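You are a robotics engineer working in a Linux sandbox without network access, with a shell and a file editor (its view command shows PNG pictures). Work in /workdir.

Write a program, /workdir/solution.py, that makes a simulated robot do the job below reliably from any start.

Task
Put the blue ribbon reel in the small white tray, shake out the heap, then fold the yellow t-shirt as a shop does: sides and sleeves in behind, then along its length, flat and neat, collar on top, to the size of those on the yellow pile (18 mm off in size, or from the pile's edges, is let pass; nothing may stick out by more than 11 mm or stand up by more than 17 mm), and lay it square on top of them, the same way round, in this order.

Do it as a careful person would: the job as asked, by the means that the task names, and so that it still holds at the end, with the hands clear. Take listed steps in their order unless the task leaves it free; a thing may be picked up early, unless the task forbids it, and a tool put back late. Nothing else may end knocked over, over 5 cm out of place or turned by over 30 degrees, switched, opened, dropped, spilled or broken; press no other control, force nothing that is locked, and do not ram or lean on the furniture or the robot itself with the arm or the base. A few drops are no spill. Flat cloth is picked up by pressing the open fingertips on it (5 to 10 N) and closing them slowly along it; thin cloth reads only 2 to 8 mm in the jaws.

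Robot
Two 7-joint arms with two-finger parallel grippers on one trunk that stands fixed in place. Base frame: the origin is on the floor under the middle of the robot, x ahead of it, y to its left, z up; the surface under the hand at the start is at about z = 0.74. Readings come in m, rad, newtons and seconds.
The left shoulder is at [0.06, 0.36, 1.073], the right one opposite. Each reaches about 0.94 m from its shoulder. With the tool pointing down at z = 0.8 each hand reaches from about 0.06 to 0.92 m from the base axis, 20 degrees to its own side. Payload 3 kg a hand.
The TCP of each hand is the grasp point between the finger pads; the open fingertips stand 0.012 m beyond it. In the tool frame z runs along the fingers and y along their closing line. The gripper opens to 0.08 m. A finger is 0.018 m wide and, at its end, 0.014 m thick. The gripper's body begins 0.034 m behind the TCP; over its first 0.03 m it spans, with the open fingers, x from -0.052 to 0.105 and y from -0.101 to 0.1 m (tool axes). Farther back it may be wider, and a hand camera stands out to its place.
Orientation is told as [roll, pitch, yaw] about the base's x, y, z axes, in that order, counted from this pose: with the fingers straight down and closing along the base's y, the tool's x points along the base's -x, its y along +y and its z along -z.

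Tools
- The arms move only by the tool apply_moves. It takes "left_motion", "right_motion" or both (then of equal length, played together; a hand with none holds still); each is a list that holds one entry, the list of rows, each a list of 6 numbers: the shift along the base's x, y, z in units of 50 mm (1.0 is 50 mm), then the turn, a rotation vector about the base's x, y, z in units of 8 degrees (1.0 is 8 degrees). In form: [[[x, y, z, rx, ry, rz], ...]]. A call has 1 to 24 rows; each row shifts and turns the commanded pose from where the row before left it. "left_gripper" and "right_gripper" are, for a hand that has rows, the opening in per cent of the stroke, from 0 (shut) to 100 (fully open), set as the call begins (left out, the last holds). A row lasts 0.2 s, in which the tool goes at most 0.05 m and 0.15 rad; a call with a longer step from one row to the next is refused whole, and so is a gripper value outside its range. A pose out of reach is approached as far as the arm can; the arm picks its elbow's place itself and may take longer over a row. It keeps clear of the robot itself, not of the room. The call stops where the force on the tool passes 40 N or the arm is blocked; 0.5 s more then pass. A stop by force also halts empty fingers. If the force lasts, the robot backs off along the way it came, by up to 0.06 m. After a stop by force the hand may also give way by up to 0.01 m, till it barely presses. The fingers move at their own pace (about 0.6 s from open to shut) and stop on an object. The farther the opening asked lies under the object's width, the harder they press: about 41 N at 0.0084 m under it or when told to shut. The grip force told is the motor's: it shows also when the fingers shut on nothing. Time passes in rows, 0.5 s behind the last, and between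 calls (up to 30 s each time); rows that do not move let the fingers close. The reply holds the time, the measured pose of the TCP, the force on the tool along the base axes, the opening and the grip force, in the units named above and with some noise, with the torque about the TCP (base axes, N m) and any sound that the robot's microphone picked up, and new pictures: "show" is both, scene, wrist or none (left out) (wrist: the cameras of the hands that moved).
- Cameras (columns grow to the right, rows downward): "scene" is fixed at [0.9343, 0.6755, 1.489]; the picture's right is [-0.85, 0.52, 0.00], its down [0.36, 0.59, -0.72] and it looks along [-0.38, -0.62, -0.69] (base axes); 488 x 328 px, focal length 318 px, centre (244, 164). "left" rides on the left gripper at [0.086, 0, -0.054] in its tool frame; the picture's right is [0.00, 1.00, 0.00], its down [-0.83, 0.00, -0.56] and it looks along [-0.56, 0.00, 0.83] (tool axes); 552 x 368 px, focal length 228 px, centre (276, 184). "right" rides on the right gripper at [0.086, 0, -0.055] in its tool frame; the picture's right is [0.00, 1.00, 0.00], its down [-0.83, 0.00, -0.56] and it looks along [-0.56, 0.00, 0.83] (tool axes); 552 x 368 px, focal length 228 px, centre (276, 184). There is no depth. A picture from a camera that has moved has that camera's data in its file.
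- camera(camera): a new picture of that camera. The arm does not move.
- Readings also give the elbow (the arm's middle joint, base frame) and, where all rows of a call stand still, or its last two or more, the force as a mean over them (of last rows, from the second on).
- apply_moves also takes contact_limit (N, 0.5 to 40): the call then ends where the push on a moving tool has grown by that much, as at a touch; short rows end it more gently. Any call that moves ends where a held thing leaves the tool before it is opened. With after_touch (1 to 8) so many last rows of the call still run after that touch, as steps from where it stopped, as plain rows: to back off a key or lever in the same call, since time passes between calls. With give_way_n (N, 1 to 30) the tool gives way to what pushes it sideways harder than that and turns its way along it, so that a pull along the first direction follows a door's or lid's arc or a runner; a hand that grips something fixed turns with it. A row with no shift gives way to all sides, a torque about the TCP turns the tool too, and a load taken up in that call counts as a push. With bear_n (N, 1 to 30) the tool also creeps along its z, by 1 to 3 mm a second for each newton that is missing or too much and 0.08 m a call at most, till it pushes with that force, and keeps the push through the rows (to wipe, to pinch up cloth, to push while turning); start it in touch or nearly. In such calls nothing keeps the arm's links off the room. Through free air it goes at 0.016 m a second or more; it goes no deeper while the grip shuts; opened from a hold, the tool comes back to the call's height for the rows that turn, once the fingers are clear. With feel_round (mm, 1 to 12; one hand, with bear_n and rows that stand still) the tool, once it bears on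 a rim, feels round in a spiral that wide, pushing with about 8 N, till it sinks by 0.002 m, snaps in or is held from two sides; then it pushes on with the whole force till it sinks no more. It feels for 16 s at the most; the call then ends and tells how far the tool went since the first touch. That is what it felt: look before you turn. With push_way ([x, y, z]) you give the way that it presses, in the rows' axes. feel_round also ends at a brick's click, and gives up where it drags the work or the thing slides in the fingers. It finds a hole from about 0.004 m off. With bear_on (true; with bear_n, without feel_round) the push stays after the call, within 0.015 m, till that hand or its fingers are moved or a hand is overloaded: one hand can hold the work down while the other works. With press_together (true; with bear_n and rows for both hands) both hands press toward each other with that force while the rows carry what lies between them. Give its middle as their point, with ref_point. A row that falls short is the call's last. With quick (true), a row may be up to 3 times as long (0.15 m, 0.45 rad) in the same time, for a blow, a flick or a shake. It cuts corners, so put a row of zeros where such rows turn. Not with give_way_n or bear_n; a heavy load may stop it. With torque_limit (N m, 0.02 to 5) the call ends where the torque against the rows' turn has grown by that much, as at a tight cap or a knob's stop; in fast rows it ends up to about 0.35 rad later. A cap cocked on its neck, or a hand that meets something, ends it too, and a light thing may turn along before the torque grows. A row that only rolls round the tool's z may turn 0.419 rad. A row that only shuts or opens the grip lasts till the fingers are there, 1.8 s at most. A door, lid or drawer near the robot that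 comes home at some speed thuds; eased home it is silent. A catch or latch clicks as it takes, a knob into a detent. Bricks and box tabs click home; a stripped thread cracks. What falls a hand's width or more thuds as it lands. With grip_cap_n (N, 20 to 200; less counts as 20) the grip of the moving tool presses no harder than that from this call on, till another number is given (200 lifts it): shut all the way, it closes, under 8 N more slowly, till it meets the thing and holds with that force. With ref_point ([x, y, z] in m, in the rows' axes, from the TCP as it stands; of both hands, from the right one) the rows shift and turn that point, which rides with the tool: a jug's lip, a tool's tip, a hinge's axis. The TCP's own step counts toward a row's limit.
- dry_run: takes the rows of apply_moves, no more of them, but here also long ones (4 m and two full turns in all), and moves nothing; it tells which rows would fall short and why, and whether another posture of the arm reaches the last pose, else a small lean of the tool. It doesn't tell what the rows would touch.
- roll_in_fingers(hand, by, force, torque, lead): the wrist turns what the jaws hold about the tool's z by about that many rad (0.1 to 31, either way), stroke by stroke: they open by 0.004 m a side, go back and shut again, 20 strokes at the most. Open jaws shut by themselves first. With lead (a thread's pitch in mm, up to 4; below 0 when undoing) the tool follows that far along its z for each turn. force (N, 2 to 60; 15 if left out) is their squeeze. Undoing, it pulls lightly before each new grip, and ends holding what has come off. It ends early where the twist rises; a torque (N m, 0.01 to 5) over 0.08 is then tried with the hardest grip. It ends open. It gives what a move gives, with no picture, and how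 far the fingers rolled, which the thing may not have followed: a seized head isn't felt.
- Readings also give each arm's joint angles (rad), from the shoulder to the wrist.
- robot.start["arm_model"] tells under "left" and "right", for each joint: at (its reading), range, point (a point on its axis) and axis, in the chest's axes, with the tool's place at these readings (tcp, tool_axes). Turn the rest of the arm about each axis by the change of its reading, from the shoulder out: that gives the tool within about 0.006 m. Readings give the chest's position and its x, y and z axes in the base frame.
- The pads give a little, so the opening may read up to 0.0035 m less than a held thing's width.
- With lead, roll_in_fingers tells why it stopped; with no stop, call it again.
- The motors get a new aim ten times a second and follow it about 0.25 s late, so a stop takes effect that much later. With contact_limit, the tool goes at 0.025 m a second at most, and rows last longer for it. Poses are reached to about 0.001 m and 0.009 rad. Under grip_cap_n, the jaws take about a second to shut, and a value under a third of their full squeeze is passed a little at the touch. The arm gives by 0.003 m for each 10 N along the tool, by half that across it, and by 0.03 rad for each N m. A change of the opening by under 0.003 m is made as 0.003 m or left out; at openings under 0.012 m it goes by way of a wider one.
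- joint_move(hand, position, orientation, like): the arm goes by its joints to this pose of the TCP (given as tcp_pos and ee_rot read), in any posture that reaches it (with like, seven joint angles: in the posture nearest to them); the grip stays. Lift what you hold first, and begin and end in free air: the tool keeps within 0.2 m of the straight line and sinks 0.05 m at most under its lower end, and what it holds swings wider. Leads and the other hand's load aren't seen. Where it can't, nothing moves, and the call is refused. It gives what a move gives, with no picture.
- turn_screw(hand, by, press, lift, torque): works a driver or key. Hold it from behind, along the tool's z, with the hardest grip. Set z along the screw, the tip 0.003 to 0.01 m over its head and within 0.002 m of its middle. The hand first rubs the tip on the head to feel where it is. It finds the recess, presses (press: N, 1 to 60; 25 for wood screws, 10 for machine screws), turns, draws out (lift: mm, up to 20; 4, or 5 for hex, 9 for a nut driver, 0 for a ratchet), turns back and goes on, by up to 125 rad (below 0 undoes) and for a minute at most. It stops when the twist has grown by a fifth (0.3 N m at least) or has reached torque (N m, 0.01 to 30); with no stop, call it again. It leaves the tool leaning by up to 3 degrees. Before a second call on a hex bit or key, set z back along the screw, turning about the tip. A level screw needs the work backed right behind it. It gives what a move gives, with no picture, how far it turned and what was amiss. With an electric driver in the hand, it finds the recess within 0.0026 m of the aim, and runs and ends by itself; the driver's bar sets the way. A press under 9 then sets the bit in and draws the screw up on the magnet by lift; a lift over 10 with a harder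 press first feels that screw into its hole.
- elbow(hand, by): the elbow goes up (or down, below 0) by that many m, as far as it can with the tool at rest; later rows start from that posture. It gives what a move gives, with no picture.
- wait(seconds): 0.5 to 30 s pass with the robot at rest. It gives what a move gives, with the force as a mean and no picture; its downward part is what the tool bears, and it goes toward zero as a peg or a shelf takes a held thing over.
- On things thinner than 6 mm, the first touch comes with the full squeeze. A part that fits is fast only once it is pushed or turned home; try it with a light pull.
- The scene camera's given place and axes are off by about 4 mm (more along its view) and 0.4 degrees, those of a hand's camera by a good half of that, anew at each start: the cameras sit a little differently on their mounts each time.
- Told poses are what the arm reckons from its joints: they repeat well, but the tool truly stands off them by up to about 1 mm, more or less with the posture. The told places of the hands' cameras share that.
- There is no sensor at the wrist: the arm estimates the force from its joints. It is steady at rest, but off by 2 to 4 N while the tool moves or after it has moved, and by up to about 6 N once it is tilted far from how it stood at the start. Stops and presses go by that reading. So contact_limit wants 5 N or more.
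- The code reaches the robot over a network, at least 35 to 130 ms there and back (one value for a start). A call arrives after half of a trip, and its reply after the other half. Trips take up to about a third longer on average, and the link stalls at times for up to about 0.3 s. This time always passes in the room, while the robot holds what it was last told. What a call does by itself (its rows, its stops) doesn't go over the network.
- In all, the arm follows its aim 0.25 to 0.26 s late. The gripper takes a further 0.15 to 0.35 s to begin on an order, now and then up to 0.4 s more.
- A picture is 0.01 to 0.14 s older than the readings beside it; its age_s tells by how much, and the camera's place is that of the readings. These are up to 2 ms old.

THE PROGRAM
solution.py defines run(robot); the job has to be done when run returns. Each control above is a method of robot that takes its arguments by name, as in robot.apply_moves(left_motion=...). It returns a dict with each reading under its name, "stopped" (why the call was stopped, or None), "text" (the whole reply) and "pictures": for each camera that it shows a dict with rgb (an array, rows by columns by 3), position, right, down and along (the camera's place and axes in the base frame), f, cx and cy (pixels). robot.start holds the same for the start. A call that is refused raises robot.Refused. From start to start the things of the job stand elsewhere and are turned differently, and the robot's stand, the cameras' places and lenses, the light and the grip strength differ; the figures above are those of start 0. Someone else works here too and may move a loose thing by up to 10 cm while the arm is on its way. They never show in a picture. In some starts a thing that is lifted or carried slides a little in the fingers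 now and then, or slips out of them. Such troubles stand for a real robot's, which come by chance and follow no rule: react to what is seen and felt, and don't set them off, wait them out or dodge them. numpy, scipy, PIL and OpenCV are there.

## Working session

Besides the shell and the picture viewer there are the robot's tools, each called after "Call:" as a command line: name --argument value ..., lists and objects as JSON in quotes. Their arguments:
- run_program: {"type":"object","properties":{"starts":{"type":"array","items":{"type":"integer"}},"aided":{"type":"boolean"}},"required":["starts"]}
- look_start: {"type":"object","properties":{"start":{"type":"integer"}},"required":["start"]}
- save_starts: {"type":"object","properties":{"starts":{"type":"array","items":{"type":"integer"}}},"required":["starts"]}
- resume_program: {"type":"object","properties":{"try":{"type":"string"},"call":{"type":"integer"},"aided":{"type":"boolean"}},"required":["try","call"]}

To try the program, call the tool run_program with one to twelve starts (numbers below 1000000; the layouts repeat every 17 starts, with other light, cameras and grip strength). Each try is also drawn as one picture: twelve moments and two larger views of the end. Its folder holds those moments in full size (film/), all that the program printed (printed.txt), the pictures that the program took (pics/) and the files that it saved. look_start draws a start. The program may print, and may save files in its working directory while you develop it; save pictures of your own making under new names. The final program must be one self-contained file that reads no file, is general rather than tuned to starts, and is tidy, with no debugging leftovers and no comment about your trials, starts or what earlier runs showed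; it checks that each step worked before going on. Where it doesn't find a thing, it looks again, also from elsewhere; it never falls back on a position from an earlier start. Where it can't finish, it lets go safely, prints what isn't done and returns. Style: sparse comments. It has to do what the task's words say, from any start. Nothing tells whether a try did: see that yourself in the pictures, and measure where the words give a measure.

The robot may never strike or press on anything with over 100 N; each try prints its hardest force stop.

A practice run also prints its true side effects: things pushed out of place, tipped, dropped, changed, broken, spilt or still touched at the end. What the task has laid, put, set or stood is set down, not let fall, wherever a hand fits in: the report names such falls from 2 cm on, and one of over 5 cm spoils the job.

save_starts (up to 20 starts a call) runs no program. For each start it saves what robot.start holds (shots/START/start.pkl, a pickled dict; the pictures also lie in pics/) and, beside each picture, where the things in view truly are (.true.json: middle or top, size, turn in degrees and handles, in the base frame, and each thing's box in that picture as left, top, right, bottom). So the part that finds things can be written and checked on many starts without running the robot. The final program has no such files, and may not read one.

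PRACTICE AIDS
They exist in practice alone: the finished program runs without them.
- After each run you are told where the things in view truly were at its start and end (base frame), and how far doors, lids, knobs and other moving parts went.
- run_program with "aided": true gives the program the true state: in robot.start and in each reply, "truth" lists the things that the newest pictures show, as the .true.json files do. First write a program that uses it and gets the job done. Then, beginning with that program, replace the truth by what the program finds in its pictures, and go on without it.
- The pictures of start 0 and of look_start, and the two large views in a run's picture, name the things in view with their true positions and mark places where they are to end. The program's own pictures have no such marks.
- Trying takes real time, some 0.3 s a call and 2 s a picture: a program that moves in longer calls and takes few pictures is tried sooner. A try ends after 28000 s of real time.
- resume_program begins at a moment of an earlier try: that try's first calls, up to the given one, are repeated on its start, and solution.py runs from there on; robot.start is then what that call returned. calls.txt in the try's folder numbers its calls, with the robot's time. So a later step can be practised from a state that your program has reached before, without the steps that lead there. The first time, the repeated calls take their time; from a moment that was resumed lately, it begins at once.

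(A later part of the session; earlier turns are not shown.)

View /workdir/runs/049_start36/film.png

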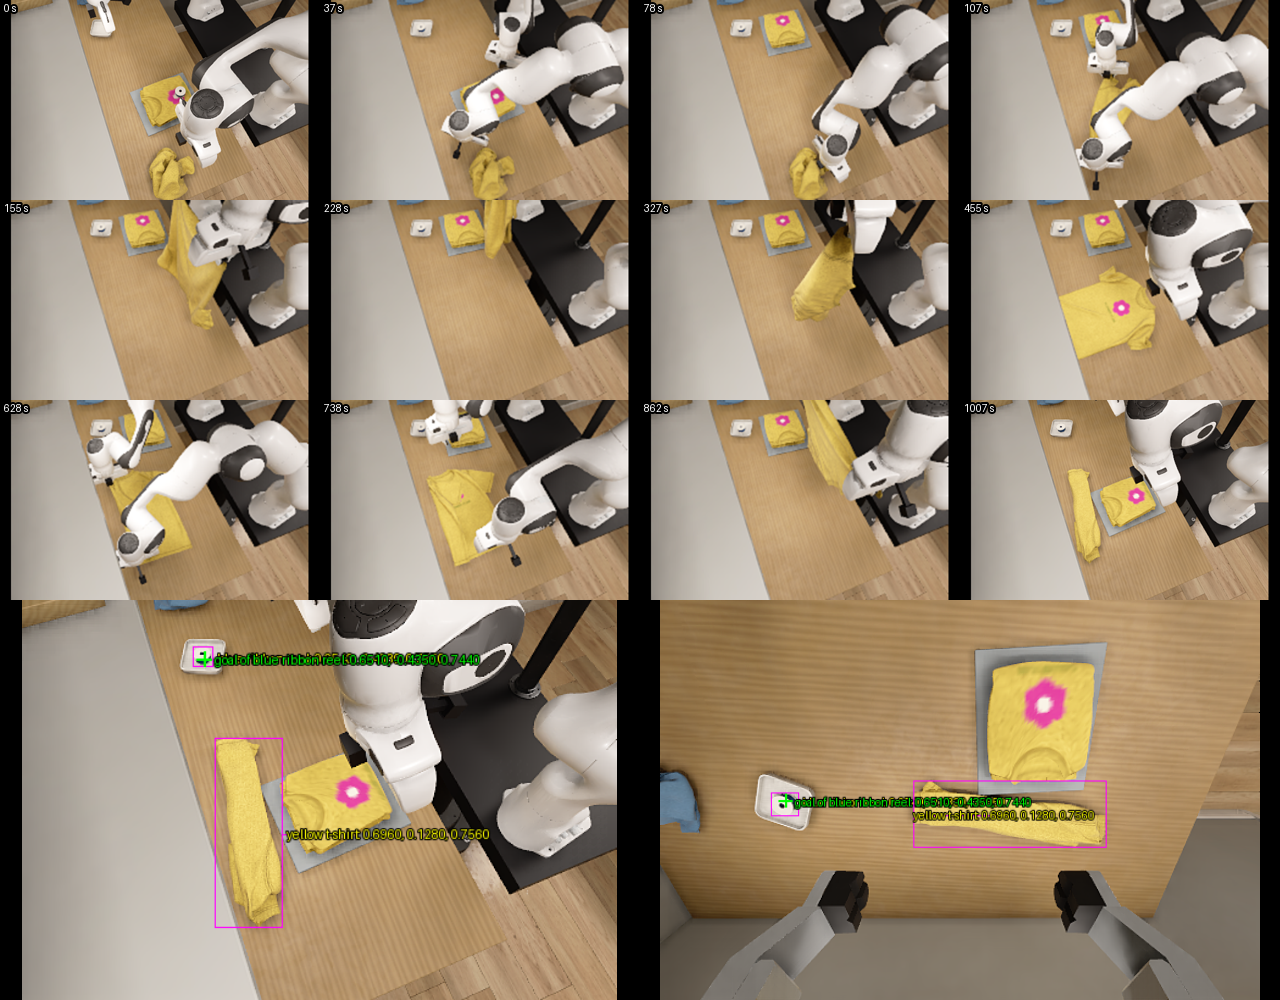

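```bash
cd /workdir; wc -l src/*.py; cat src/a_motion.py
```

```text
  286 src/a_motion.py
  207 src/b_vision.py
  152 src/c_cloth.py
  347 src/d_bench.py
  404 src/e_shirt.py
   30 src/f_run.py
 1426 total
"""Put the reel in the tray, shake out the yellow t-shirt, fold it and lay it on the pile."""
from collections import namedtuple
from itertools import product

import cv2
import numpy as np
from scipy.spatial import cKDTree
from scipy.spatial.distance import cdist
from scipy.spatial.transform import Rotation

HANDS = ("left", "right")
SIDE = {"left": 1, "right": -1}
TABLE = 0.74
TIP = 0.012
UP = np.array([0.0, 0.0, 1.0])
STILL = np.zeros(6)
ROW_UNITS = np.array([0.05] * 3 + [np.radians(8)] * 3)


class Trouble(Exception):
    """A step did not work out."""


def other(hand):
    return "left" if hand == "right" else "right"


def hand_on(side):
    return "left" if side > 0 else "right"


def heading(degrees):
    return np.array([np.cos(np.radians(degrees)), np.sin(np.radians(degrees))])


def bearing(vector):
    return float(np.degrees(np.arctan2(vector[1], vector[0])))


def length(vectors):
    return np.linalg.norm(vectors, axis=-1)


def unit(vector):
    return np.asarray(vector, float) / np.maximum(length(vector), 1e-9)[..., None]


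def wrap(degrees, period=360):
    return (degrees + period / 2) % period - period / 2


def at(point, z):
    return np.array([point[0], point[1], z])


def turned(yaw=0.0, lean=0.0, towards=None):
    """Tool turned by yaw, its fingers leaning towards a bearing (by default that of the yaw)."""
    towards = yaw if towards is None else towards
    return Rotation.from_euler("ZYZ", np.stack(np.broadcast_arrays(towards, -lean, yaw - towards), -1), degrees=True)


def from_shoulder(hand, point):
    return np.asarray(point) - np.array([0.06, 0.36 * SIDE[hand], 1.073])[:np.shape(point)[-1]]


def posture(hand, point, rotation):
    """Distance from shoulder to wrist, and the angle between forearm and tool."""
    axis = rotation.apply(-UP)
    flange = from_shoulder(hand, point) - 0.21 * axis
    axial = np.sum(flange * axis, -1)
    radial = length(flange - axial[..., None] * axis) - 0.088
    span = np.hypot(axial, radial)
    return span, np.arctan2(radial, axial) - elbow_angle(span)


def elbow_angle(span):
    return np.arccos(np.clip((span ** 2 + 0.0476) / (0.786 * span), -1, 1))


def strain(hand, point, rotation):
    """How near the arm is to being stretched out or doubled up in a pose; 1 is its limit."""
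    span, bend = posture(hand, point, rotation)
    return np.max([span / 0.7, 1.315 - span / 0.7, 0.915 - bend / 3.5], 0)


def bulk(hand, points, rotations):
    """Balls (centres, radius) that cover forearm and hand in each of the poses, with the elbow up."""
    up, jaw = rotations.apply(UP), rotations.apply([0, 0.075, 0])
    flange = forearm = from_shoulder(hand, points) + 0.21 * up
    for _ in range(4):
        left = unit(np.cross(up, forearm))
        wrist = flange + 0.088 * np.cross(up, left)
        slope = np.arcsin(unit(wrist)[:, 2:]) - elbow_angle(length(wrist))[:, None] - 0.21
        forearm = np.cos(slope) * unit(wrist * [1, 1, 0]) + np.sin(slope) * UP
    wrist += points - from_shoulder(hand, points)
    inner = -SIDE[hand] * left
    return ([(wrist, 0.05), (wrist + 0.06 * inner, 0.05), (points + 0.07 * up, 0.04)]
            + [(wrist - back * forearm, 0.06) for back in (0.22, 0.3)]
            + [(wrist + 0.08 * inner - back * forearm, 0.032) for back in (0.06, 0.12, 0.18)]
            + [(points + height * up, 0.045) for height in (0.12, 0.18, 0.25)]
            + [(points + 0.07 * up + end * jaw, 0.056) for end in (-1, 1)])


def room_between(first, second):
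    """The least gap between two arms, for every pairing of their poses."""
    return np.min([cdist(one, two) - radius - second_radius for (one, radius), (two, second_radius) in product(first, second)], 0)


def tandem(tips, yaws, sideways, before=None):
    """Poses with the two hands' fingertips close together, leaning so that both arms have room and are at ease."""
    poses, margins, balls, costs = [], [], [], []
    for hand in HANDS:
        leans, tilts = np.array(list(product(range(-27, 28, 3), range(-sideways[hand], sideways[hand] + 1, 4)))).T
        rotations = turned(0, tilts, yaws[hand] + 90) * turned(yaws[hand], leans)
        points = tips[hand] + TIP * rotations.apply(UP)
        span, bend = posture(hand, points, rotations)
        poses.append((points, rotations))
        margins.append(np.min([(span - 0.245) / 0.03, (0.715 - span) / 0.015, (bend - 0.26) / 0.2], 0))
        balls.append(bulk(hand, points, rotations))
        change = 0 if before is None else np.degrees((rotations * before[hand][1].inv()).magnitude())
        costs.append(1e-4 * (leans ** 2 + tilts ** 2 + 2 * change ** 2))
    margin = np.minimum(np.minimum.outer(*margins), (room_between(*balls) - 0.005) / 0.02)
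    best = np.unravel_index(np.argmax(np.minimum(margin, 2) - np.add.outer(*costs)), margin.shape)
    return {hand: (points[index], rotations[index]) for hand, (points, rotations), index in zip(HANDS, poses, best)}


def level(hand, point, yaw, best=0, least=-34, most=18):
    """Pose with both fingertips at one height, leaning as near to the best as the arm allows."""
    leans = np.arange(least, most + 1)
    costs = np.maximum(strain(hand, point, turned(yaw, leans)), 0.98) + 2e-4 * np.abs(leans - best)
    return np.asarray(point, float), turned(yaw, leans[np.argmin(costs)])


def stage_of(hand, point, rotation):
    """A pose as place, lean and yaw, the yaw counted the way round that the wrist can go."""
    axis = rotation.apply(UP)
    lean = unit(np.cross(UP, axis)) * np.arccos(np.clip(axis[2], -1, 1))
    yaw = np.degrees((Rotation.from_rotvec(-lean) * rotation).as_rotvec()[2])
    middle = -40 * SIDE[hand]
    return np.r_[point, lean[:2], np.radians(middle + wrap(yaw - middle))]


def rotation_of(stages):
    return Rotation.from_rotvec(stages[..., 3:] * [1, 1, 0]) * Rotation.from_rotvec(stages[..., 3:] * [0, 0, 1])


def eased(hand, stage):
    """The stage, leaned to or from the shoulder as far as the arm needs."""
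    out = unit(from_shoulder(hand, stage[:2]))
    extra = np.radians(np.arange(-35, 55, 0.5))
    choices = stage + np.outer(extra, [0, 0, 0, out[1], -out[0], 0])
    costs = np.maximum(strain(hand, stage[:3], rotation_of(choices)), 0.985) + 1e-3 * np.abs(extra)
    return choices[np.argmin(costs)]


def rows_between(stages):
    turns = rotation_of(stages)
    return np.hstack([np.diff(stages[:, :3], axis=0), (turns[1:] * turns[:-1].inv()).as_rotvec()])


def lifted(poses, z):
    return {hand: (at(point, z), rotation) for hand, (point, rotation) in poses.items()}


class Arms:
    """Moves, grips and pictures. A station is {hand: (point, rotation or None)} in base coordinates."""

    def __init__(self, robot):
        self.robot = robot
        self.state = robot.wait(seconds=0.5)

    def position(self, hand):
        return np.array(self.state[hand + "_tcp_pos"])

    def rotation(self, hand):
        return Rotation.from_euler("xyz", self.state[hand + "_ee_rot"])

    def gap(self, hand):
        return self.state[hand + "_finger_gap"]

    def holding(self, hands):
        return all(0.0008 < self.gap(hand) < 0.02 for hand in hands)

    def command(self, control, **arguments):
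        try:
            self.state = control(**arguments)
        except self.robot.Refused as refusal:
            raise Trouble(f"a move was refused: {refusal}") from refusal

    def picture(self, camera):
        return self.robot.camera(camera=camera)["pictures"][camera]

    def play(self, rows, grip=None, **options):
        """Run rows (m, rad) for one or both hands; returns why they were stopped, if they were."""
        for hand, steps in rows.items():
            options[hand + "_motion"] = [(np.array(steps) / ROW_UNITS).tolist()]
            if grip is not None:
                options[hand + "_gripper"] = float(grip)
        self.command(self.robot.apply_moves, **options)
        return self.state["stopped"]

    def track(self, stations, step):
        """Stages for each hand from where it is through the stations, one for each row."""
        now = {hand: stage_of(hand, self.position(hand), self.rotation(hand)) for hand in stations[0]}
        track = {hand: [stage] for hand, stage in now.items()}
        for station in stations:
            legs = {}
            for hand, (point, rotation) in station.items():
                goal = np.r_[point, now[hand][3:]] if rotation is None else stage_of(hand, point, rotation)
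                between = np.linspace(now[hand], goal, 13)[1:]
                legs[hand] = np.array([track[hand][-1]] + [eased(hand, stage) for stage in between])
                now[hand] = goal
            rows = np.array([rows_between(leg) for leg in legs.values()])
            effort = np.maximum(length(rows[..., :3]) / step, length(rows[..., 3:]) / 0.135).max(0)
            spent = np.r_[0, np.cumsum(effort + 1e-6)]
            marks = np.linspace(0, spent[-1], int(np.ceil(spent[-1])) + 1)[1:]
            for hand, leg in legs.items():
                track[hand] += list(np.column_stack([np.interp(marks, spent, values) for values in leg.T]))
        return {hand: np.array(stages) for hand, stages in track.items()}

    def move(self, *stations, grip=None, step=0.047):
        """Go through the stations and check the arrival."""
        track = self.track(stations, step)
        for first in range(0, max(map(len, track.values())) - 1, 24):
            part = {hand: stages[first:first + 25] for hand, stages in track.items()}
            stopped = self.play({hand: rows_between(stages) for hand, stages in part.items()}, grip)
            if stopped:
                raise Trouble(f"a move was stopped: {stopped}")
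            for hand, stages in part.items():
                twist = (rotation_of(stages[-1]) * self.rotation(hand).inv()).magnitude()
                if length(stages[-1, :3] - self.position(hand)) > 0.015 or twist > 0.25:
                    raise Trouble(f"the {hand} hand did not arrive")

    def carry(self, *stations, step=0.047):
        self.move(*stations, step=step)
        if not self.holding(stations[0]):
            raise Trouble("the shirt slipped out of a hand")

    def shifted(self, shift, hands=HANDS):
        return {hand: (self.position(hand) + shift, None) for hand in hands}

    def grip(self, hands, opening, rows=4, **options):
        return self.play({hand: [STILL] * rows for hand in hands}, opening, **options)

    def rise(self, hands, z, grip=None):
        low = {hand: (at(self.position(hand), z), None) for hand in hands if self.position(hand)[2] < z - 0.01}
        if low:
            self.move(low, grip=grip)

    def right_elbows(self):
        """Bring elbows that have wandered sideways back over their arms."""
        for hand in HANDS:
            across = heading(bearing(from_shoulder(hand, self.position(hand))) + 90)
            if abs(from_shoulder(hand, self.state[hand + "_elbow"])[:2] @ across) > 0.06:
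                self.command(self.robot.elbow, hand=hand, by=0.3)

    def reset(self, hand):
        """Take the arm by its joints to a plain posture in front of its shoulder."""
        try:
            self.state = self.robot.joint_move(hand=hand, position=[0.5, 0.36 * SIDE[hand], 1.07],
                                               orientation=[0, 0, 0], like=[0, -0.3, 0, 2.4, 0, 1.0, 0])
        except self.robot.Refused as refusal:
            print(f"The {hand} arm keeps its posture: {refusal}")

    def pinch(self, poses, opening, clear=0.011, force=7):
        """Press the open fingertips on the cloth and close them along it."""
        def above(height):
            return {hand: (point + rotation.apply(UP) * height / rotation.apply(UP)[2], rotation)
                    for hand, (point, rotation) in poses.items()}

        self.move(above(0.11), above(clear + 0.025), above(clear + 0.01), above(clear), grip=opening)
        for _ in range(4):
            self.grip(poses, None, bear_n=force)
            if all(self.state[hand + "_ft_force"][2] > 4 or self.position(hand)[2] < point[2] + 0.004
                   for hand, (point, _) in poses.items()):
                break
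        self.grip(poses, 0, bear_n=force)
        if not self.holding(poses):
            raise Trouble("a pinch came up empty")

    def shake(self, hands, times=2):
        swing = np.array([0.05, 0, 0.075, 0, 0, 0])
        rows = [-swing, STILL, swing, STILL] * times + [STILL] * 2
        self.play({hand: rows for hand in hands}, quick=True)
        if not self.holding(hands):
            raise Trouble("the shirt slipped out of a hand")
```

```bash
cd /workdir; cat src/b_vision.py src/c_cloth.py
```

```text
CELL = 0.002
ORIGIN = np.array([0.1, -1.2])
SHAPE = (560, 1020)
GRID = ORIGIN + CELL * np.stack(np.indices(SHAPE), -1)
MAT_SIZE = np.array([0.30, 0.25])
PILE_SIZE = np.array([0.244, 0.215])
PILE_TOP = TABLE + 0.049
TRAY_FLOOR = TABLE + 0.004
REEL_HEIGHT = 0.022
CORNERS = np.array([[1, 1], [-1, 1], [-1, -1], [1, -1]])

Box = namedtuple("Box", "centre yaw size")


def cells(points):
    """Base points as (column, row) of the map."""
    return ((np.asarray(points) - ORIGIN) / CELL)[..., ::-1]


def places(columns_rows):
    return ORIGIN + CELL * np.asarray(columns_rows, float)[..., ::-1]


def disc(radius):
    size = 2 * int(round(radius / CELL)) + 1
    return cv2.getStructuringElement(cv2.MORPH_ELLIPSE, (size, size))


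def grown(mask, by):
    change = cv2.dilate if by > 0 else cv2.erode
    return change(mask.astype("u1"), disc(abs(by))) > 0


def painted(polygon):
    mask = np.zeros(SHAPE, "u1")
    cv2.fillPoly(mask, [np.round(cells(polygon) * 8).astype("i4")], 1, shift=3)
    return mask > 0


def axes(yaw):
    return np.array([heading(yaw), heading(yaw + 90)])


def corners(box, margin=0.0):
    return placed(box, CORNERS * (box.size / 2 + margin))


def outlines(mask, least=0.0):
    """Outlines of a mask's patches in base coordinates, the largest first."""
    found = cv2.findContours(mask.astype("u1"), cv2.RETR_EXTERNAL, cv2.CHAIN_APPROX_NONE)[0]
    found = [line for line in found if cv2.contourArea(line) * CELL ** 2 > least]
    return [places(line[:, 0]) for line in sorted(found, key=cv2.contourArea, reverse=True)]


def bounds(points, yaw):
    local = points @ axes(yaw).T
    low, high = local.min(0), local.max(0)
    return Box((low + high) / 2 @ axes(yaw), yaw, high - low)


def enclosing(points, near_yaw=0.0):
    """The least rectangle round the points, its yaw within 45 degrees of the one given."""
    yaw = cv2.minAreaRect(np.asarray(points, "f4"))[2]
    return bounds(points, near_yaw + wrap(yaw - near_yaw, 90))


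def local(frame, points):
    return (np.asarray(points) - frame.centre) @ axes(frame.yaw).T


def placed(frame, points):
    return frame.centre + np.asarray(points) @ axes(frame.yaw)


def distance_to(box, points):
    return length(np.maximum(np.abs(local(box, points)) - box.size / 2, 0))


def along(polygon, step):
    """Evenly spaced points round a polygon and its outward normals there."""
    closed = np.vstack([polygon, polygon[:1]])
    run = np.r_[0, np.cumsum(length(np.diff(closed, axis=0)))]
    points = np.column_stack([np.interp(np.arange(0, run[-1], step), run, closed[:, k]) for k in (0, 1)])
    reach = max(1, int(round(0.008 / step)))
    tangents = np.roll(points, -reach, 0) - np.roll(points, reach, 0)
    normals = tangents[:, ::-1] * [1, -1] / np.maximum(length(tangents), 1e-9)[:, None]
    return points, normals * np.sign(np.sum(normals * (points - points.mean(0))))


def settle(edge, line, centre, yaw):
    """Draw a shape's edge (points, normals) onto a seen outline; also tells how much of it then matches."""
    seen, normals = along(line, 0.003)
    tree = cKDTree(np.hstack([seen, 0.025 * normals]))
    for limit in (0.03, 0.03, 0.025, 0.02, 0.02, 0.015, 0.015, 0.012, 0.012):
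        points, outward = centre + edge[0] @ axes(yaw), edge[1] @ axes(yaw)
        distance, index = tree.query(np.hstack([points, 0.025 * outward]))
        weight = np.clip(1 - (distance / limit) ** 2, 0, 1)
        pivot = points.mean(0)
        arm = points - pivot
        slopes = np.column_stack([outward, arm[:, 0] * outward[:, 1] - arm[:, 1] * outward[:, 0]])
        errors = np.sum((seen[index] - points) * outward, axis=1)
        normal = (slopes.T * weight) @ slopes + np.diag([0.5, 0.5, 0.005])
        change = np.linalg.solve(normal, (slopes.T * weight) @ errors)
        turn = np.degrees(change[2])
        centre, yaw = pivot + change[:2] + (centre - pivot) @ axes(turn), yaw + turn
    return centre, wrap(yaw), np.mean(distance < 0.015)


class Map:
    """A wrist picture as it falls on a level plane, sorted by colour."""

    def __init__(self, picture, z, held=False):
        offset = np.dstack([GRID, np.full(SHAPE, z)]) - picture["position"]
        depth = np.maximum(offset @ picture["along"], 1e-6)
        right, down = offset @ picture["right"] / depth, offset @ picture["down"] / depth
        column = picture["cx"] + picture["f"] * right - 0.5
        row = picture["cy"] + picture["f"] * down - 0.5
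        height, width = picture["rgb"].shape[:2]
        fingers = down > 0.07 if held else (down > 0.24) & (np.abs(right) > 0.27)
        self.seen = (column > 1) & (column < width - 2) & (row > 1) & (row < height - 2) & ~fingers
        smooth = cv2.GaussianBlur(picture["rgb"].astype("f4"), (0, 0), 0.7)
        self.rgb = cv2.remap(smooth, column.astype("f4"), row.astype("f4"), cv2.INTER_LINEAR)
        self.log = np.log(self.rgb + 4)
        self.warm = self.log[..., 1] - self.log[..., 2]
        self.green = self.log[..., 1] - self.log[..., 0]
        self.yellowness = np.minimum(self.warm + 2 * self.green, self.warm - 0.2)
        self.yellow = self.seen & (self.yellowness > 0.21)
        self.pink = self.seen & (self.warm < 0) & (self.green < -0.45)
        self.grey = self.seen & (np.abs(self.warm) < 0.25) & (np.abs(self.green) < 0.17)
        self.light = self.rgb.min(2)


def agreed(maps, test):
    """Where every map that sees a place passes the test."""
    passed = [test(view) | ~view.seen for view in maps]
    return np.all(passed, 0) & np.any([view.seen for view in maps], 0)


def find_pile(picture):
    """The mat (its yaw towards the collars), the middle of the top shirt and how sure that is; or None."""
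    low, high = Map(picture, TABLE + 0.008), Map(picture, PILE_TOP - 0.004)
    found = []
    for line in outlines(low.yellow | low.pink, 0.025):
        patch = painted(cv2.convexHull(line.astype("f4"))[:, 0])
        tops = outlines((high.yellow | high.pink) & grown(patch, 0.03), 0.02)
        if not tops or low.grey[grown(patch, 0.012) & ~grown(patch, 0.004)].mean() < 0.25:
            continue
        top = enclosing(tops[0])
        whole = grown(patch, 0.005) | (low.grey & grown(patch, 0.06))
        rim = outlines(grown(grown(whole, -0.005), 0.005))[0]
        shape = corners(Box(np.zeros(2), 0, MAT_SIZE))
        centre, yaw, match = max((settle(along(shape, 0.006), rim, top.centre, top.yaw + turn) for turn in (0, 90)),
                                 key=lambda fit: fit[2])
        flower = high.pink & painted(corners(top))
        if flower.sum() > 100 and match > 0.5:
            if (GRID[flower].mean(0) - top.centre) @ heading(yaw) > 0:
                yaw = wrap(yaw + 180)
            found.append((Box(centre, yaw, MAT_SIZE), bounds(tops[0], yaw).centre, match))
    return max(found, key=lambda pile: pile[2], default=None)


def find_edge(maps, axis, span, stretch):
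    """The first clear line across an axis on the way through span, seen along stretch."""
    index = np.arange(*np.round((np.array(span) - ORIGIN[axis]) / CELL).astype(int),
                      1 if span[1] > span[0] else -1)
    first, last = np.round((np.array(stretch) - ORIGIN[1 - axis]) / CELL).astype(int)
    hits = looks = 0
    for view in maps:
        log, seen = np.moveaxis(view.log, axis, 0), np.moveaxis(view.seen, axis, 0)
        log = cv2.blur(np.ascontiguousarray(log), (9, 3))
        change = (log[index + 4] - log[index - 4])[:, first:last]
        valid = (seen[index + 5] & seen[index - 5])[:, first:last]
        size = np.abs(change[..., 1] - change[..., 2]) + 0.5 * np.abs(change[..., 1])
        hits = hits + (np.minimum(size / 0.12, 1) * valid).sum(1)
        looks = looks + valid.sum(1)
    score = hits / np.maximum(looks, 60)
    if score.max() < 0.5:
        return None
    start = int(np.argmax(score > 0.85 * score.max()))
    return ORIGIN[axis] + CELL * index[start + int(np.argmax(score[start:start + 8]))]


def find_reel(picture, z, region):
    """Middle of the white flange with its dark bore, and how clearly it shows."""
    view = Map(picture, z)
    light = cv2.blur(view.light, (3, 3))
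    flange = np.full(SHAPE, 255, "f4")
    for angle in range(0, 360, 30):
        shift = np.round(0.016 * heading(angle) / CELL).astype(int)
        flange = np.minimum(flange, np.roll(light * view.seen, shift, (0, 1)))
    score = np.where(region & view.seen, (flange - light) / np.percentile(light[view.seen], 99.9), 0)
    best = np.unravel_index(np.argmax(score), SHAPE)
    return GRID[best], score[best]


def find_tray(picture, region, held=False):
    view = Map(picture, TABLE + 0.016, held)
    white = view.grey & region
    found = []
    for line in outlines(grown(grown(white, 0.006), -0.006), 0.007):
        box = enclosing(line)
        inside = painted(corners(box, -0.01))
        if np.abs(box.size - 0.12).max() < 0.025 and view.seen[painted(corners(box))].mean() > 0.9:
            found.append((np.median(view.light[inside]), box))
    return max(found, key=lambda item: item[0])[1] if found else None


# Half the outline of the flat shirt: from its middle towards the collar, and sideways.
HALF_SHIRT = np.array([[0.225, 0.0], [0.2375, 0.055], [0.196, 0.155], [0.108, 0.263], [0.035, 0.21],
                       [0.05, 0.173], [-0.2375, 0.168], [-0.2375, 0.0]])
SHIRT = np.vstack([HALF_SHIRT, HALF_SHIRT[-2:0:-1] * [1, -1]])
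SHIRT_LENGTH = 0.485
# The side folds at hem and shoulder, a little narrower than the pile since they spread in the last fold.
ENDS = np.array([-0.2375, 0.221])
FOLDS = np.array([0.094, 0.097])
WIDTHS = 2 * (FOLDS + 0.004)
# Places to hold it by: where they lie on the outline, and which way is outwards there.
MARKS = {"hem": ([ENDS[0], FOLDS[0]], [-1, 0]), "shoulder": ([ENDS[1], FOLDS[1]], [1, 0]),
         "corner": ([-0.2375, 0.168], [-1, 1]), "cuff": ([0.108, 0.263], [0.1, 1])}
PRINT = np.array([0.082, 0.0])
INSET = 0.018

Lie = namedtuple("Lie", "centre yaw match overlap")
Grasp = namedtuple("Grasp", "own spot doubt")


def area(mask):
    return mask.sum() * CELL ** 2


def covered(mask, points):
    columns, rows = np.round(cells(points)).astype(int).T
    return mask[np.clip(rows, 0, SHAPE[0] - 1), np.clip(columns, 0, SHAPE[1] - 1)]


def sharpness(mask, points):
    """How little cloth lies round each of the points."""
    kernel = disc(0.05).astype("f4")
    return 1 - covered(cv2.filter2D(mask.astype("f4"), -1, kernel / kernel.sum()), points)


def sleeve_tips(mask):
    """Where the outline has a notch, as at an armpit, the nearer of the two tips beside it."""
    line = outlines(mask)[0]
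    hull = np.sort(cv2.convexHull(line.astype("f4"), returnPoints=False)[:, 0])
    tips = []
    for first, last in zip(hull, np.r_[hull[1:], hull[0] + len(line)]):
        bay = line.take(range(first, last + 1), 0, mode="wrap")
        depth = np.abs((bay - bay[0]) @ heading(bearing(bay[-1] - bay[0]) + 90))
        if depth.max() > 0.025:
            tips.append(min(bay[[0, -1]], key=lambda tip: length(tip - bay[depth.argmax()])))
    return tips


def inside_tip(mask, point):
    """Where to pinch the corner of the cloth that lies at a point of its outline."""
    cloth = GRID[mask]
    return point + 0.023 * unit(cloth[length(cloth - point) < 0.04].mean(0) - point)


def inside_edge(mask, point, outward):
    """Where to pinch the edge of the cloth that lies about at a point."""
    probes = point + np.outer(np.arange(-0.08, 0.08, 0.001), outward)
    probes = probes[covered(mask, probes)]
    return probes[-1] - INSET * outward if len(probes) else point


def farthest(line, direction):
    return line[np.argmax(line @ unit(direction))]


def folded(side):
    """Outline of the shirt with one side folded away."""
    shape = SHIRT.copy()
    shape[:, 1] = side * np.minimum(side * shape[:, 1], np.interp(shape[:, 0], ENDS, WIDTHS / 2))
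    return shape


def settled_lie(mask, shape, centre, yaw):
    centre, yaw, match = settle(along(shape, 0.006), outlines(mask)[0], centre, yaw)
    flat = painted(centre + shape @ axes(yaw))
    return Lie(centre, yaw, match, (flat & mask).sum() / (flat | mask).sum())


def fit_shirt(mask, shape=SHIRT):
    """The way a flat shirt would lie to match most of the patch's outline."""
    coarse, size = 3 * CELL, 60
    small = cv2.resize(mask[:558].astype("f4"), None, fx=1 / 3, fy=1 / 3, interpolation=cv2.INTER_AREA)
    trials = []
    for yaw in range(0, 360, 6):
        flat = np.zeros((2 * size + 1,) * 2, "u1")
        cv2.fillPoly(flat, [np.round(shape @ axes(yaw) / coarse + size)[:, ::-1].astype("i4")], 1)
        flat = flat.astype("f4")
        pattern = 1.06 * flat - cv2.GaussianBlur(flat, (0, 0), 3)
        score = cv2.matchTemplate(np.pad(small, size), pattern, cv2.TM_CCORR)
        place = np.array(np.unravel_index(score.argmax(), score.shape))
        trials.append((score.max(), ORIGIN + CELL + coarse * place, yaw))
    trials.sort(key=lambda trial: -trial[0])
    lies = [settled_lie(mask, shape, centre, yaw) for _, centre, yaw in trials[:12]]
    return max(lies, key=lambda lie: lie.match + lie.overlap)


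def shows_print(flower, lie):
    return area(flower & (length(GRID - placed(lie, PRINT)) < 0.085)) > 0.0001


def find_grasp(mask, lie, mark, side):
    """Where to pinch a mark of the shirt, going by the outline round about it."""
    point, outward = np.array(MARKS[mark]) * [1, side]
    line = outlines(mask)[0]
    points, normals = along(SHIRT, 0.004)
    close = length(points - point) < (0.15 if mark == "shoulder" else 0.11)
    near = Lie(*settle((points[close], normals[close]), line, lie.centre, lie.yaw), lie.overlap)
    guess, way = placed(near, point), unit(outward) @ axes(near.yaw)
    if mark in ("shoulder", "hem"):
        spot = inside_edge(mask, guess, way)
    else:
        spot = inside_tip(mask, line[np.argmax(line @ way - 0.5 * length(line - guess))])
    own = point - INSET * unit(outward)
    return Grasp(own, spot, 1 - near.match + 5 * length(spot - placed(near, own)))


def edge_line(mask, frame, side, stretch=(-0.2, 0.17)):
    """Slope and offset, within a frame, of the cloth's edge on one side, and how far it strays from straight."""
    points = local(frame, outlines(mask)[0])
    points = points[(points[:, 1] * side > 0.04) & (points[:, 0] > stretch[0]) & (points[:, 0] < stretch[1])]
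    if len(points) < 20:
        raise Trouble("an edge of the shirt was not found")
    fit = np.polyfit(*points.T, 1)
    return fit, np.abs(np.polyval(fit, points[:, 0]) - points[:, 1]).max()


def find_strip(mask, yaw):
    """The shirt with both sides folded in, provided that it is straight and of the right size."""
    line = outlines(mask)[0]
    box = enclosing(line, yaw)
    (upper, stray_up), (lower, stray_down) = (edge_line(mask, box, side) for side in (1, -1))
    slope, offset = (upper + lower) / 2
    strip = Box(placed(box, [0, offset]), box.yaw + np.degrees(slope), np.array([box.size[0], (upper - lower)[1]]))
    beyond = np.abs(local(strip, line)[:, 1]).max() - WIDTHS.max() / 2
    misfit = np.abs(np.polyval(upper - lower, ENDS) - WIDTHS).max()
    if max(stray_up, stray_down, beyond) > 0.012 or misfit > 0.015 or strip.size[0] < SHIRT_LENGTH - 0.025:
        raise Trouble("the sides are not folded neatly")
    return strip


def packet_errors(pictures, pile):
    """By how much the folded shirt overhangs the pile, exceeds its size and has its print out of place."""
    maps = [Map(picture, PILE_TOP + 0.014) for picture in pictures]
    around = painted(corners(pile, 0.06))
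    cloth = agreed(maps, lambda view: view.yellow | view.pink) & around
    flower = agreed(maps, lambda view: view.pink) & around
    if area(flower) < 0.002:
        raise Trouble("the shirt does not lie face up on the pile")
    points = local(pile, outlines(grown(grown(cloth, -0.002), 0.002))[0])
    return ((np.abs(points) - PILE_SIZE / 2).max(), (np.ptp(points, axis=0) - PILE_SIZE).max(),
            np.abs(local(pile, GRID[flower].mean(0)) - PRINT + [PILE_SIZE[0] / 2, 0]).max())
```

```bash
cd /workdir; cat src/d_bench.py
```

```text
class Bench:
    """The table and where things stand on it."""

    def __init__(self, arms):
        self.arms = arms
        self.near = self.left = self.mat = self.pile = self.tray = self.eyes = None

    def views(self, y, spread=0.2, x=None):
        """Pictures from both hands, held side by side high over the table."""
        arms = self.arms
        x = max(0.46, self.near + 0.17) if x is None else x
        station = {hand: (np.array([x, y + spread * SIDE[hand], 1.22]), turned(0, -10)) for hand in HANDS}
        try:
            arms.rise(HANDS, 0.88, 100)
            arms.move(station, grip=100)
        except Trouble:
            for hand in HANDS:
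                arms.reset(hand)
            arms.move(station, grip=100)
        arms.right_elbows()
        pictures = [arms.picture(hand) for hand in HANDS]
        self.eyes = [picture["position"][:2] for picture in pictures]
        return pictures

    def park(self, hand):
        self.arms.rise([hand], 0.9)
        self.arms.move({hand: (np.array([0.44, 0.5 * SIDE[hand], 1.08]), turned())})

    def top(self, margin=0.0):
        """Where the table is, on the map."""
        x, y = GRID[..., 0], GRID[..., 1]
        return (x > self.near + margin) & (x < self.near + 0.75) & (y < self.left - margin)

    def note_pile(self, pictures, expected=None):
        """Update the places of mat and pile; one that is expected settles which way round they are."""
        found = sorted(filter(None, map(find_pile, pictures)), key=lambda pile: -pile[2])
        found = [pile for pile in found if pile[2] > found[0][2] - 0.1]
        if found:
            about = (expected or found[0][0]).yaw
            yaw = about + np.mean([wrap(mat.yaw - about, 180) for mat, _, _ in found])
            self.mat = Box(np.mean([mat.centre for mat, _, _ in found], 0), yaw, MAT_SIZE)
            self.pile = Box(np.mean([(mat.centre + top) / 2 for mat, top, _ in found], 0), yaw, PILE_SIZE)
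        return bool(found)

    def survey(self):
        for x, y in ((0.45, 0), (0.5, -0.15), (0.42, 0.15)):
            pictures = self.views(y, 0.28, x)
            if self.note_pile(pictures):
                maps = [Map(picture, TABLE) for picture in pictures]
                x, y = self.mat.centre
                self.left = find_edge(maps, 1, (y + 0.17, 0.8), (x - 0.15, x + 0.5))
                self.near = self.left and find_edge(maps, 0, (x, 0.15), (-0.6, self.left))
                if self.near:
                    return pictures
        raise Trouble("the pile and the table's edges were not found")

    def look_at_pile(self, expected):
        x, y = expected.centre
        for place in ((np.clip(y, -0.25, 0.25), 0.16, max(x, 0.46)), (0, 0.28)):
            pictures = self.views(*place)
            if self.note_pile(pictures, expected):
                return pictures
        raise Trouble("the pile was lost from sight")

    def look_for_tray(self, pictures):
        region = self.top(-0.03) & ~painted(corners(self.mat, 0.02))
        for y in (None, -0.35, 0.0):
            if y is not None:
                pictures = self.views(y, 0.25)
            for picture in pictures[::-1]:
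                self.tray = find_tray(picture, region) or self.tray
                if self.tray:
                    return
        raise Trouble("the tray was not found")

    def shirt_in(self, pictures):
        """The loose shirt's patch on the table and its print; None if it does not show."""
        maps = [Map(picture, TABLE + 0.004) for picture in pictures]
        for view, picture in zip(maps, pictures):
            eye, top = picture["position"], corners(self.pile, 0.016)
            shadow = eye[:2] + (top - eye[:2]) * (eye[2] - TABLE) / (eye[2] - PILE_TOP)
            view.seen &= ~painted(cv2.convexHull(np.vstack([top, shadow]).astype("f4"))[:, 0])
        cloth = agreed(maps, lambda view: view.yellow | view.pink) & self.top(-0.04)
        lines = outlines(grown(grown(grown(cloth, 0.004), -0.008), 0.004), 0.008)
        if not lines:
            return None
        mask = painted(lines[0])
        return mask, agreed(maps, lambda view: view.pink) & mask

    def look_at_shirt(self, y, spread=0.2, x=None):
        for place in ((y, spread, x), (0.1, 0.28), (-0.25, 0.28)):
            pictures = self.views(*place)
            self.note_pile(pictures, self.mat)
            found = self.shirt_in(pictures)
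            if found:
                return found
        raise Trouble("the shirt was not found")

    def hidden(self, points, normals):
        """How far an outline faces away from the cameras, where it may be no more than a heap's skyline."""
        rays = points - np.array(self.eyes)[:, None]
        return np.maximum(np.sum(rays * normals, -1).min(0), 0)

    def crowding(self, points):
        """By how much a hand would lack room to pinch at the points."""
        return np.max([self.near + 0.015 - points[..., 0], points[..., 1] - self.left + 0.02,
                       0.11 - distance_to(self.pile, points), 0.04 - distance_to(self.tray, points),
                       0 * points[..., 0]], 0)


class Reel:
    hand = "right"

    def __init__(self, bench):
        self.bench, self.arms = bench, bench.arms

    def seen_in(self, picture, region):
        """Where the reel stands, on the pile or on the table; None if it is not seen."""
        on_pile = painted(corners(self.bench.pile, 0.005))
        found = [(find_reel(picture, z + REEL_HEIGHT, region & part), z)
                 for z, part in ((PILE_TOP, on_pile), (TABLE, ~grown(on_pile, 0.02)))]
        (point, score), z = max(found, key=lambda item: item[0][1])
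        return at(point, z) if score > 0.35 else None

    def in_tray(self, picture):
        inside = painted(corners(self.bench.tray, -0.02))
        return find_reel(picture, TRAY_FLOOR + REEL_HEIGHT, inside)[1] > 0.35

    def over(self, point, lean, height):
        rotation = turned(bearing(from_shoulder(self.hand, point)), lean)
        return {self.hand: (point + rotation.apply(UP) * height, rotation)}

    def pick(self, reel, lean):
        arms, hand = self.arms, self.hand
        for height in (0.13, 0.05, 0.05, 0.05):
            arms.move(self.over(reel + 0.015 * UP, lean, height), grip=100)
            seen = self.seen_in(arms.picture(hand), length(GRID - reel[:2]) < 0.16)
            if seen is None:
                raise Trouble("the reel was lost from sight")
            moved, reel = length(seen - reel), seen
            if height < 0.1 and moved < 0.01:
                break
        arms.move(*[self.over(reel + 0.015 * UP, lean, height) for height in (0.03, 0)], step=0.025)
        arms.grip([hand], 0)
        self.check_grip()
        return reel

    def held(self):
        return 0.018 < self.arms.gap(self.hand) < 0.056

    def check_grip(self):
        if not self.held():
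            raise Trouble("the reel is not in the hand")

    def set_down(self, point, lean):
        arms, hand = self.arms, self.hand
        arms.move(*[self.over(point + 0.035 * UP, lean, height) for height in (0.025, 0)], step=0.025)
        arms.play({hand: [np.r_[-0.004 * UP, 0, 0, 0]] * 7}, contact_limit=5)
        arms.grip([hand], 80)
        arms.move(self.over(point + 0.015 * UP, lean, 0.16))

    def put(self, lean):
        arms, hand, bench = self.arms, self.hand, self.bench
        arms.rise([hand], 0.89)
        for _ in range(4):
            arms.move(self.over(at(bench.tray.centre, TRAY_FLOOR + 0.015), lean, 0.14))
            self.check_grip()
            bench.tray = find_tray(arms.picture(hand), length(GRID - bench.tray.centre) < 0.25, True) or bench.tray
            arms.move(self.over(at(bench.tray.centre, TRAY_FLOOR + 0.015), lean, 0.06))
            self.check_grip()
            view = Map(arms.picture(hand), TABLE + 0.016, held=True)
            if view.grey[view.seen & painted(corners(bench.tray, -0.012))].mean() > 0.8:
                return self.set_down(at(bench.tray.centre, TRAY_FLOOR), lean)
        raise Trouble("the tray was lost from sight")

    def move_to_tray(self):
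        bench, hand = self.bench, self.hand
        pictures = bench.survey()
        for _ in range(5):
            bench.look_for_tray(pictures)
            if any(map(self.in_tray, pictures)):
                return
            found = [self.seen_in(picture, bench.top(-0.03)) for picture in pictures]
            reel = next((point for point in found if point is not None), None)
            try:
                if reel is None:
                    raise Trouble("the reel was not found")
                goal = self.over(at(bench.tray.centre, TABLE + 0.02), np.arange(19), 0)[hand]
                lean = np.argmin(np.maximum(strain(hand, *goal), 0.97))
                bench.park(other(hand))
                reel = self.pick(reel, lean)
                self.put(lean)
                if self.in_tray(self.arms.picture(hand)):
                    return
            except Trouble as trouble:
                print("Trying the reel again:", trouble)
                if self.held():
                    self.arms.rise([hand], 0.89)
                    self.arms.move(self.over(reel, lean, 0.14))
                    self.set_down(reel, lean)
            pictures = bench.views(-0.1, 0.28)
            bench.note_pile(pictures, bench.mat)
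        raise Trouble("the reel did not get into the tray")


class Mat:
    """Slides the mat with the pile on it, out of the way, up to the shirt and home again.

    The shirt is folded across the table, at a slight slant, with its collar to one side;
    the pile is turned to match.
    """

    GAP = 0.025
    SLANT = 7

    def __init__(self, bench, side):
        self.bench, self.arms, self.side = bench, bench.arms, side
        self.home = bench.mat
        yaw, x = (90 - self.SLANT) * side, max(0.44, bench.near + 0.125)
        run = (SHIRT_LENGTH / 2 + self.GAP + MAT_SIZE[0] / 2) * heading(yaw)
        tray = corners(bench.tray)[:, 1].max()
        if side > 0:
            y, self.zone = min(0.14, bench.left - 0.255), min(0.15, bench.left - 0.3)
        else:
            y = min(max(-0.14, tray + 0.26), bench.left - 0.08 + run[1])
            self.zone = min(max(-0.15, tray + 0.29), bench.left - 0.565)
        in_line = self.clear_of_tray(Box(np.array([x, y - run[1]]), yaw, MAT_SIZE))
        self.folding_place = in_line.centre + run
        # Nearer to the robot's middle, the arms cannot draw the shirt all the way onto the pile.
        self.unease = 2 * max(0.14 - side * y, 0)
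        self.aside = self.clear_of_tray(Box(np.array([x, self.zone - 0.48 * side]), yaw, MAT_SIZE))
        midway = bearing(heading(self.home.yaw) + heading(yaw))
        self.corner = max(CORNERS, key=lambda corner: (corner @ axes(midway))[1])

    def clear_of_tray(self, mat, way=(-1, 0)):
        tray = self.bench.tray
        while min(distance_to(mat, corners(tray)).min(), distance_to(tray, corners(mat)).min()) < 0.032:
            mat = mat._replace(centre=mat.centre + 0.003 * np.array(way))
        return mat

    def cage(self, mat, corner, out=0.0, up=0.0):
        """The hands with two opposite corners of the mat between their fingertips."""
        station = {}
        for hand in HANDS:
            inward = -unit(corner @ axes(mat.yaw)) * SIDE[hand]
            tips = placed(mat, corner * SIDE[hand] * MAT_SIZE / 2) + inward * (0.0035 - out)
            _, rotation = level(hand, at(tips, TABLE + TIP), bearing(inward), 6, 2, 10)
            station[hand] = at(tips, TABLE + 0.0037 + up) + rotation.apply(UP) * TIP, rotation
        return station

    def way(self, start, goal):
        """The mat's poses on its way to a goal; it turns where it is farther from the tray."""
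        near, far = sorted((start, goal), key=lambda box: distance_to(self.bench.tray, box.centre))
        share = 0.4 if abs(wrap(start.yaw - goal.yaw)) > 20 else 1
        via = near._replace(centre=near.centre + [0, share * (far.centre - near.centre)[1]])
        way = [start]
        for first, last in ((start, via), (via, goal)):
            shift, turn = last.centre - first.centre, wrap(last.yaw - first.yaw)
            count = int(np.ceil(max(length(shift) / 0.05, abs(turn) / 7)))
            way += [Box(first.centre + shift * part, first.yaw + turn * part, MAT_SIZE)
                    for part in np.linspace(0, 1, count + 1)[1:]]
        return way

    def slide(self, goal, corner):
        arms, way = self.arms, self.way(self.bench.mat, goal)
        arms.move(*[self.cage(way[0], corner, *off) for off in ((0.04, 0.2), (0.012, 0.07), (0.012, 0.025))], grip=35)
        arms.move(*[self.cage(way[0], corner, 0.012, up) for up in (0.013, 0.006, 0.002, 0.001)])
        arms.move(self.cage(way[0], corner, 0.006), *[self.cage(mat, corner) for mat in way], step=0.022)
        arms.move(*[self.cage(goal, corner, *off) for off in ((0.015, 0.003), (0.03, 0.06), (0.04, 0.15))])

    def stands_at(self, goal, shift, turn):
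        return length(self.bench.mat.centre - goal.centre) < shift and abs(wrap(self.bench.mat.yaw - goal.yaw)) < turn

    def bring(self, goal, corner, shift, turn):
        """Slide the mat until it is seen to stand at the goal."""
        for _ in range(4):
            if self.stands_at(goal, shift, turn):
                return
            try:
                self.slide(goal, corner)
            except Trouble as trouble:
                print("Trying the mat again:", trouble)
            self.bench.look_at_pile(goal._replace(yaw=bearing(heading(self.bench.mat.yaw) + heading(goal.yaw))))
        if not self.stands_at(goal, 2 * shift, 2 * turn):
            raise Trouble("the mat did not get to its place")

    def routes(self, end):
        """Routes within reach from home to an end: direct, or with a first leg on which the other corners are held."""
        home = self.home
        on = home._replace(centre=home.centre - [0, 0.11 * self.side])
        veered = Box(np.array([min(end.centre[0] + 0.03, home.centre[0]), on.centre[1]]), 15 * self.side, MAT_SIZE)
        routes = [[(home, end, self.corner)]]
        routes += [[(home, stop, self.corner * [-1, 1]), (stop, end, self.corner)] for stop in (on, veered)]
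        routes.sort(key=self.effort)
        return [route for route in routes if self.effort(route) < self.effort(routes[0]) + 0.035]

    def effort(self, route):
        strains = [strain(hand, *pose) for start, goal, corner in route
                   for mat in (start, goal) for hand, pose in self.cage(mat, corner, 0.012).items()]
        return max(*strains, 0.98) + 0.01 * len(route)

    def room(self, points, route):
        """How far points lie from where the mat and the hands will pass."""
        gaps = []
        for start, goal, corner in route:
            for mat in self.way(start, goal):
                hands = placed(mat, np.outer([1, -1], corner * (MAT_SIZE / 2 + 0.01)))
                gaps += [distance_to(mat, points), cdist(points, hands).min(1) - 0.05]
        return np.min(gaps, 0)

    def route_past(self, heap):
        """A route that takes the mat aside without touching the heap, if there is one."""
        line = outlines(heap)[0]
        return next((route for route in self.routes(self.aside) if self.room(line, route).min() > 0.015), None)

    def free_spot(self):
        """Where a heap can wait while the mat is moved, and how much room it has there."""
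        bench = self.bench
        spots = GRID[::10, ::10][bench.top(0.18)[::10, ::10]]
        spots = spots[(spots[:, 0] < bench.near + 0.33) & (np.abs(spots[:, 1]) < 0.62)]
        route = self.routes(self.aside)[0]
        room = np.minimum(np.minimum(self.room(spots, route), distance_to(bench.tray, spots)), 0.22)
        best = np.argmax(room - 0.05 * length(spots - [0.6, self.zone]))
        return spots[best], room[best]

    def bother(self, heap):
        """How much trouble it is to work on this side."""
        if self.route_past(heap):
            return self.unease
        return self.unease + 0.05 + max(0.15 - self.free_spot()[1], 0)

    def bring_aside(self, route):
        for _, goal, corner in route:
            self.bring(goal, corner, 0.02, 6)

    def bring_to(self, strip):
        """Stand the pile in line with the strip, beyond its hem."""
        centre = placed(strip, [-(strip.size[0] + MAT_SIZE[0]) / 2 - self.GAP, 0])
        centre[1] = min(centre[1], self.bench.left - 0.07)
        self.bring(self.clear_of_tray(Box(centre, strip.yaw, MAT_SIZE)), self.corner, 0.012, 3)

    def bring_home(self):
        self.bench.look_at_pile(self.bench.mat)
        for goal, _, corner in self.routes(self.bench.mat)[0][::-1]:
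            self.bring(goal, corner, 0.018, 8)
```

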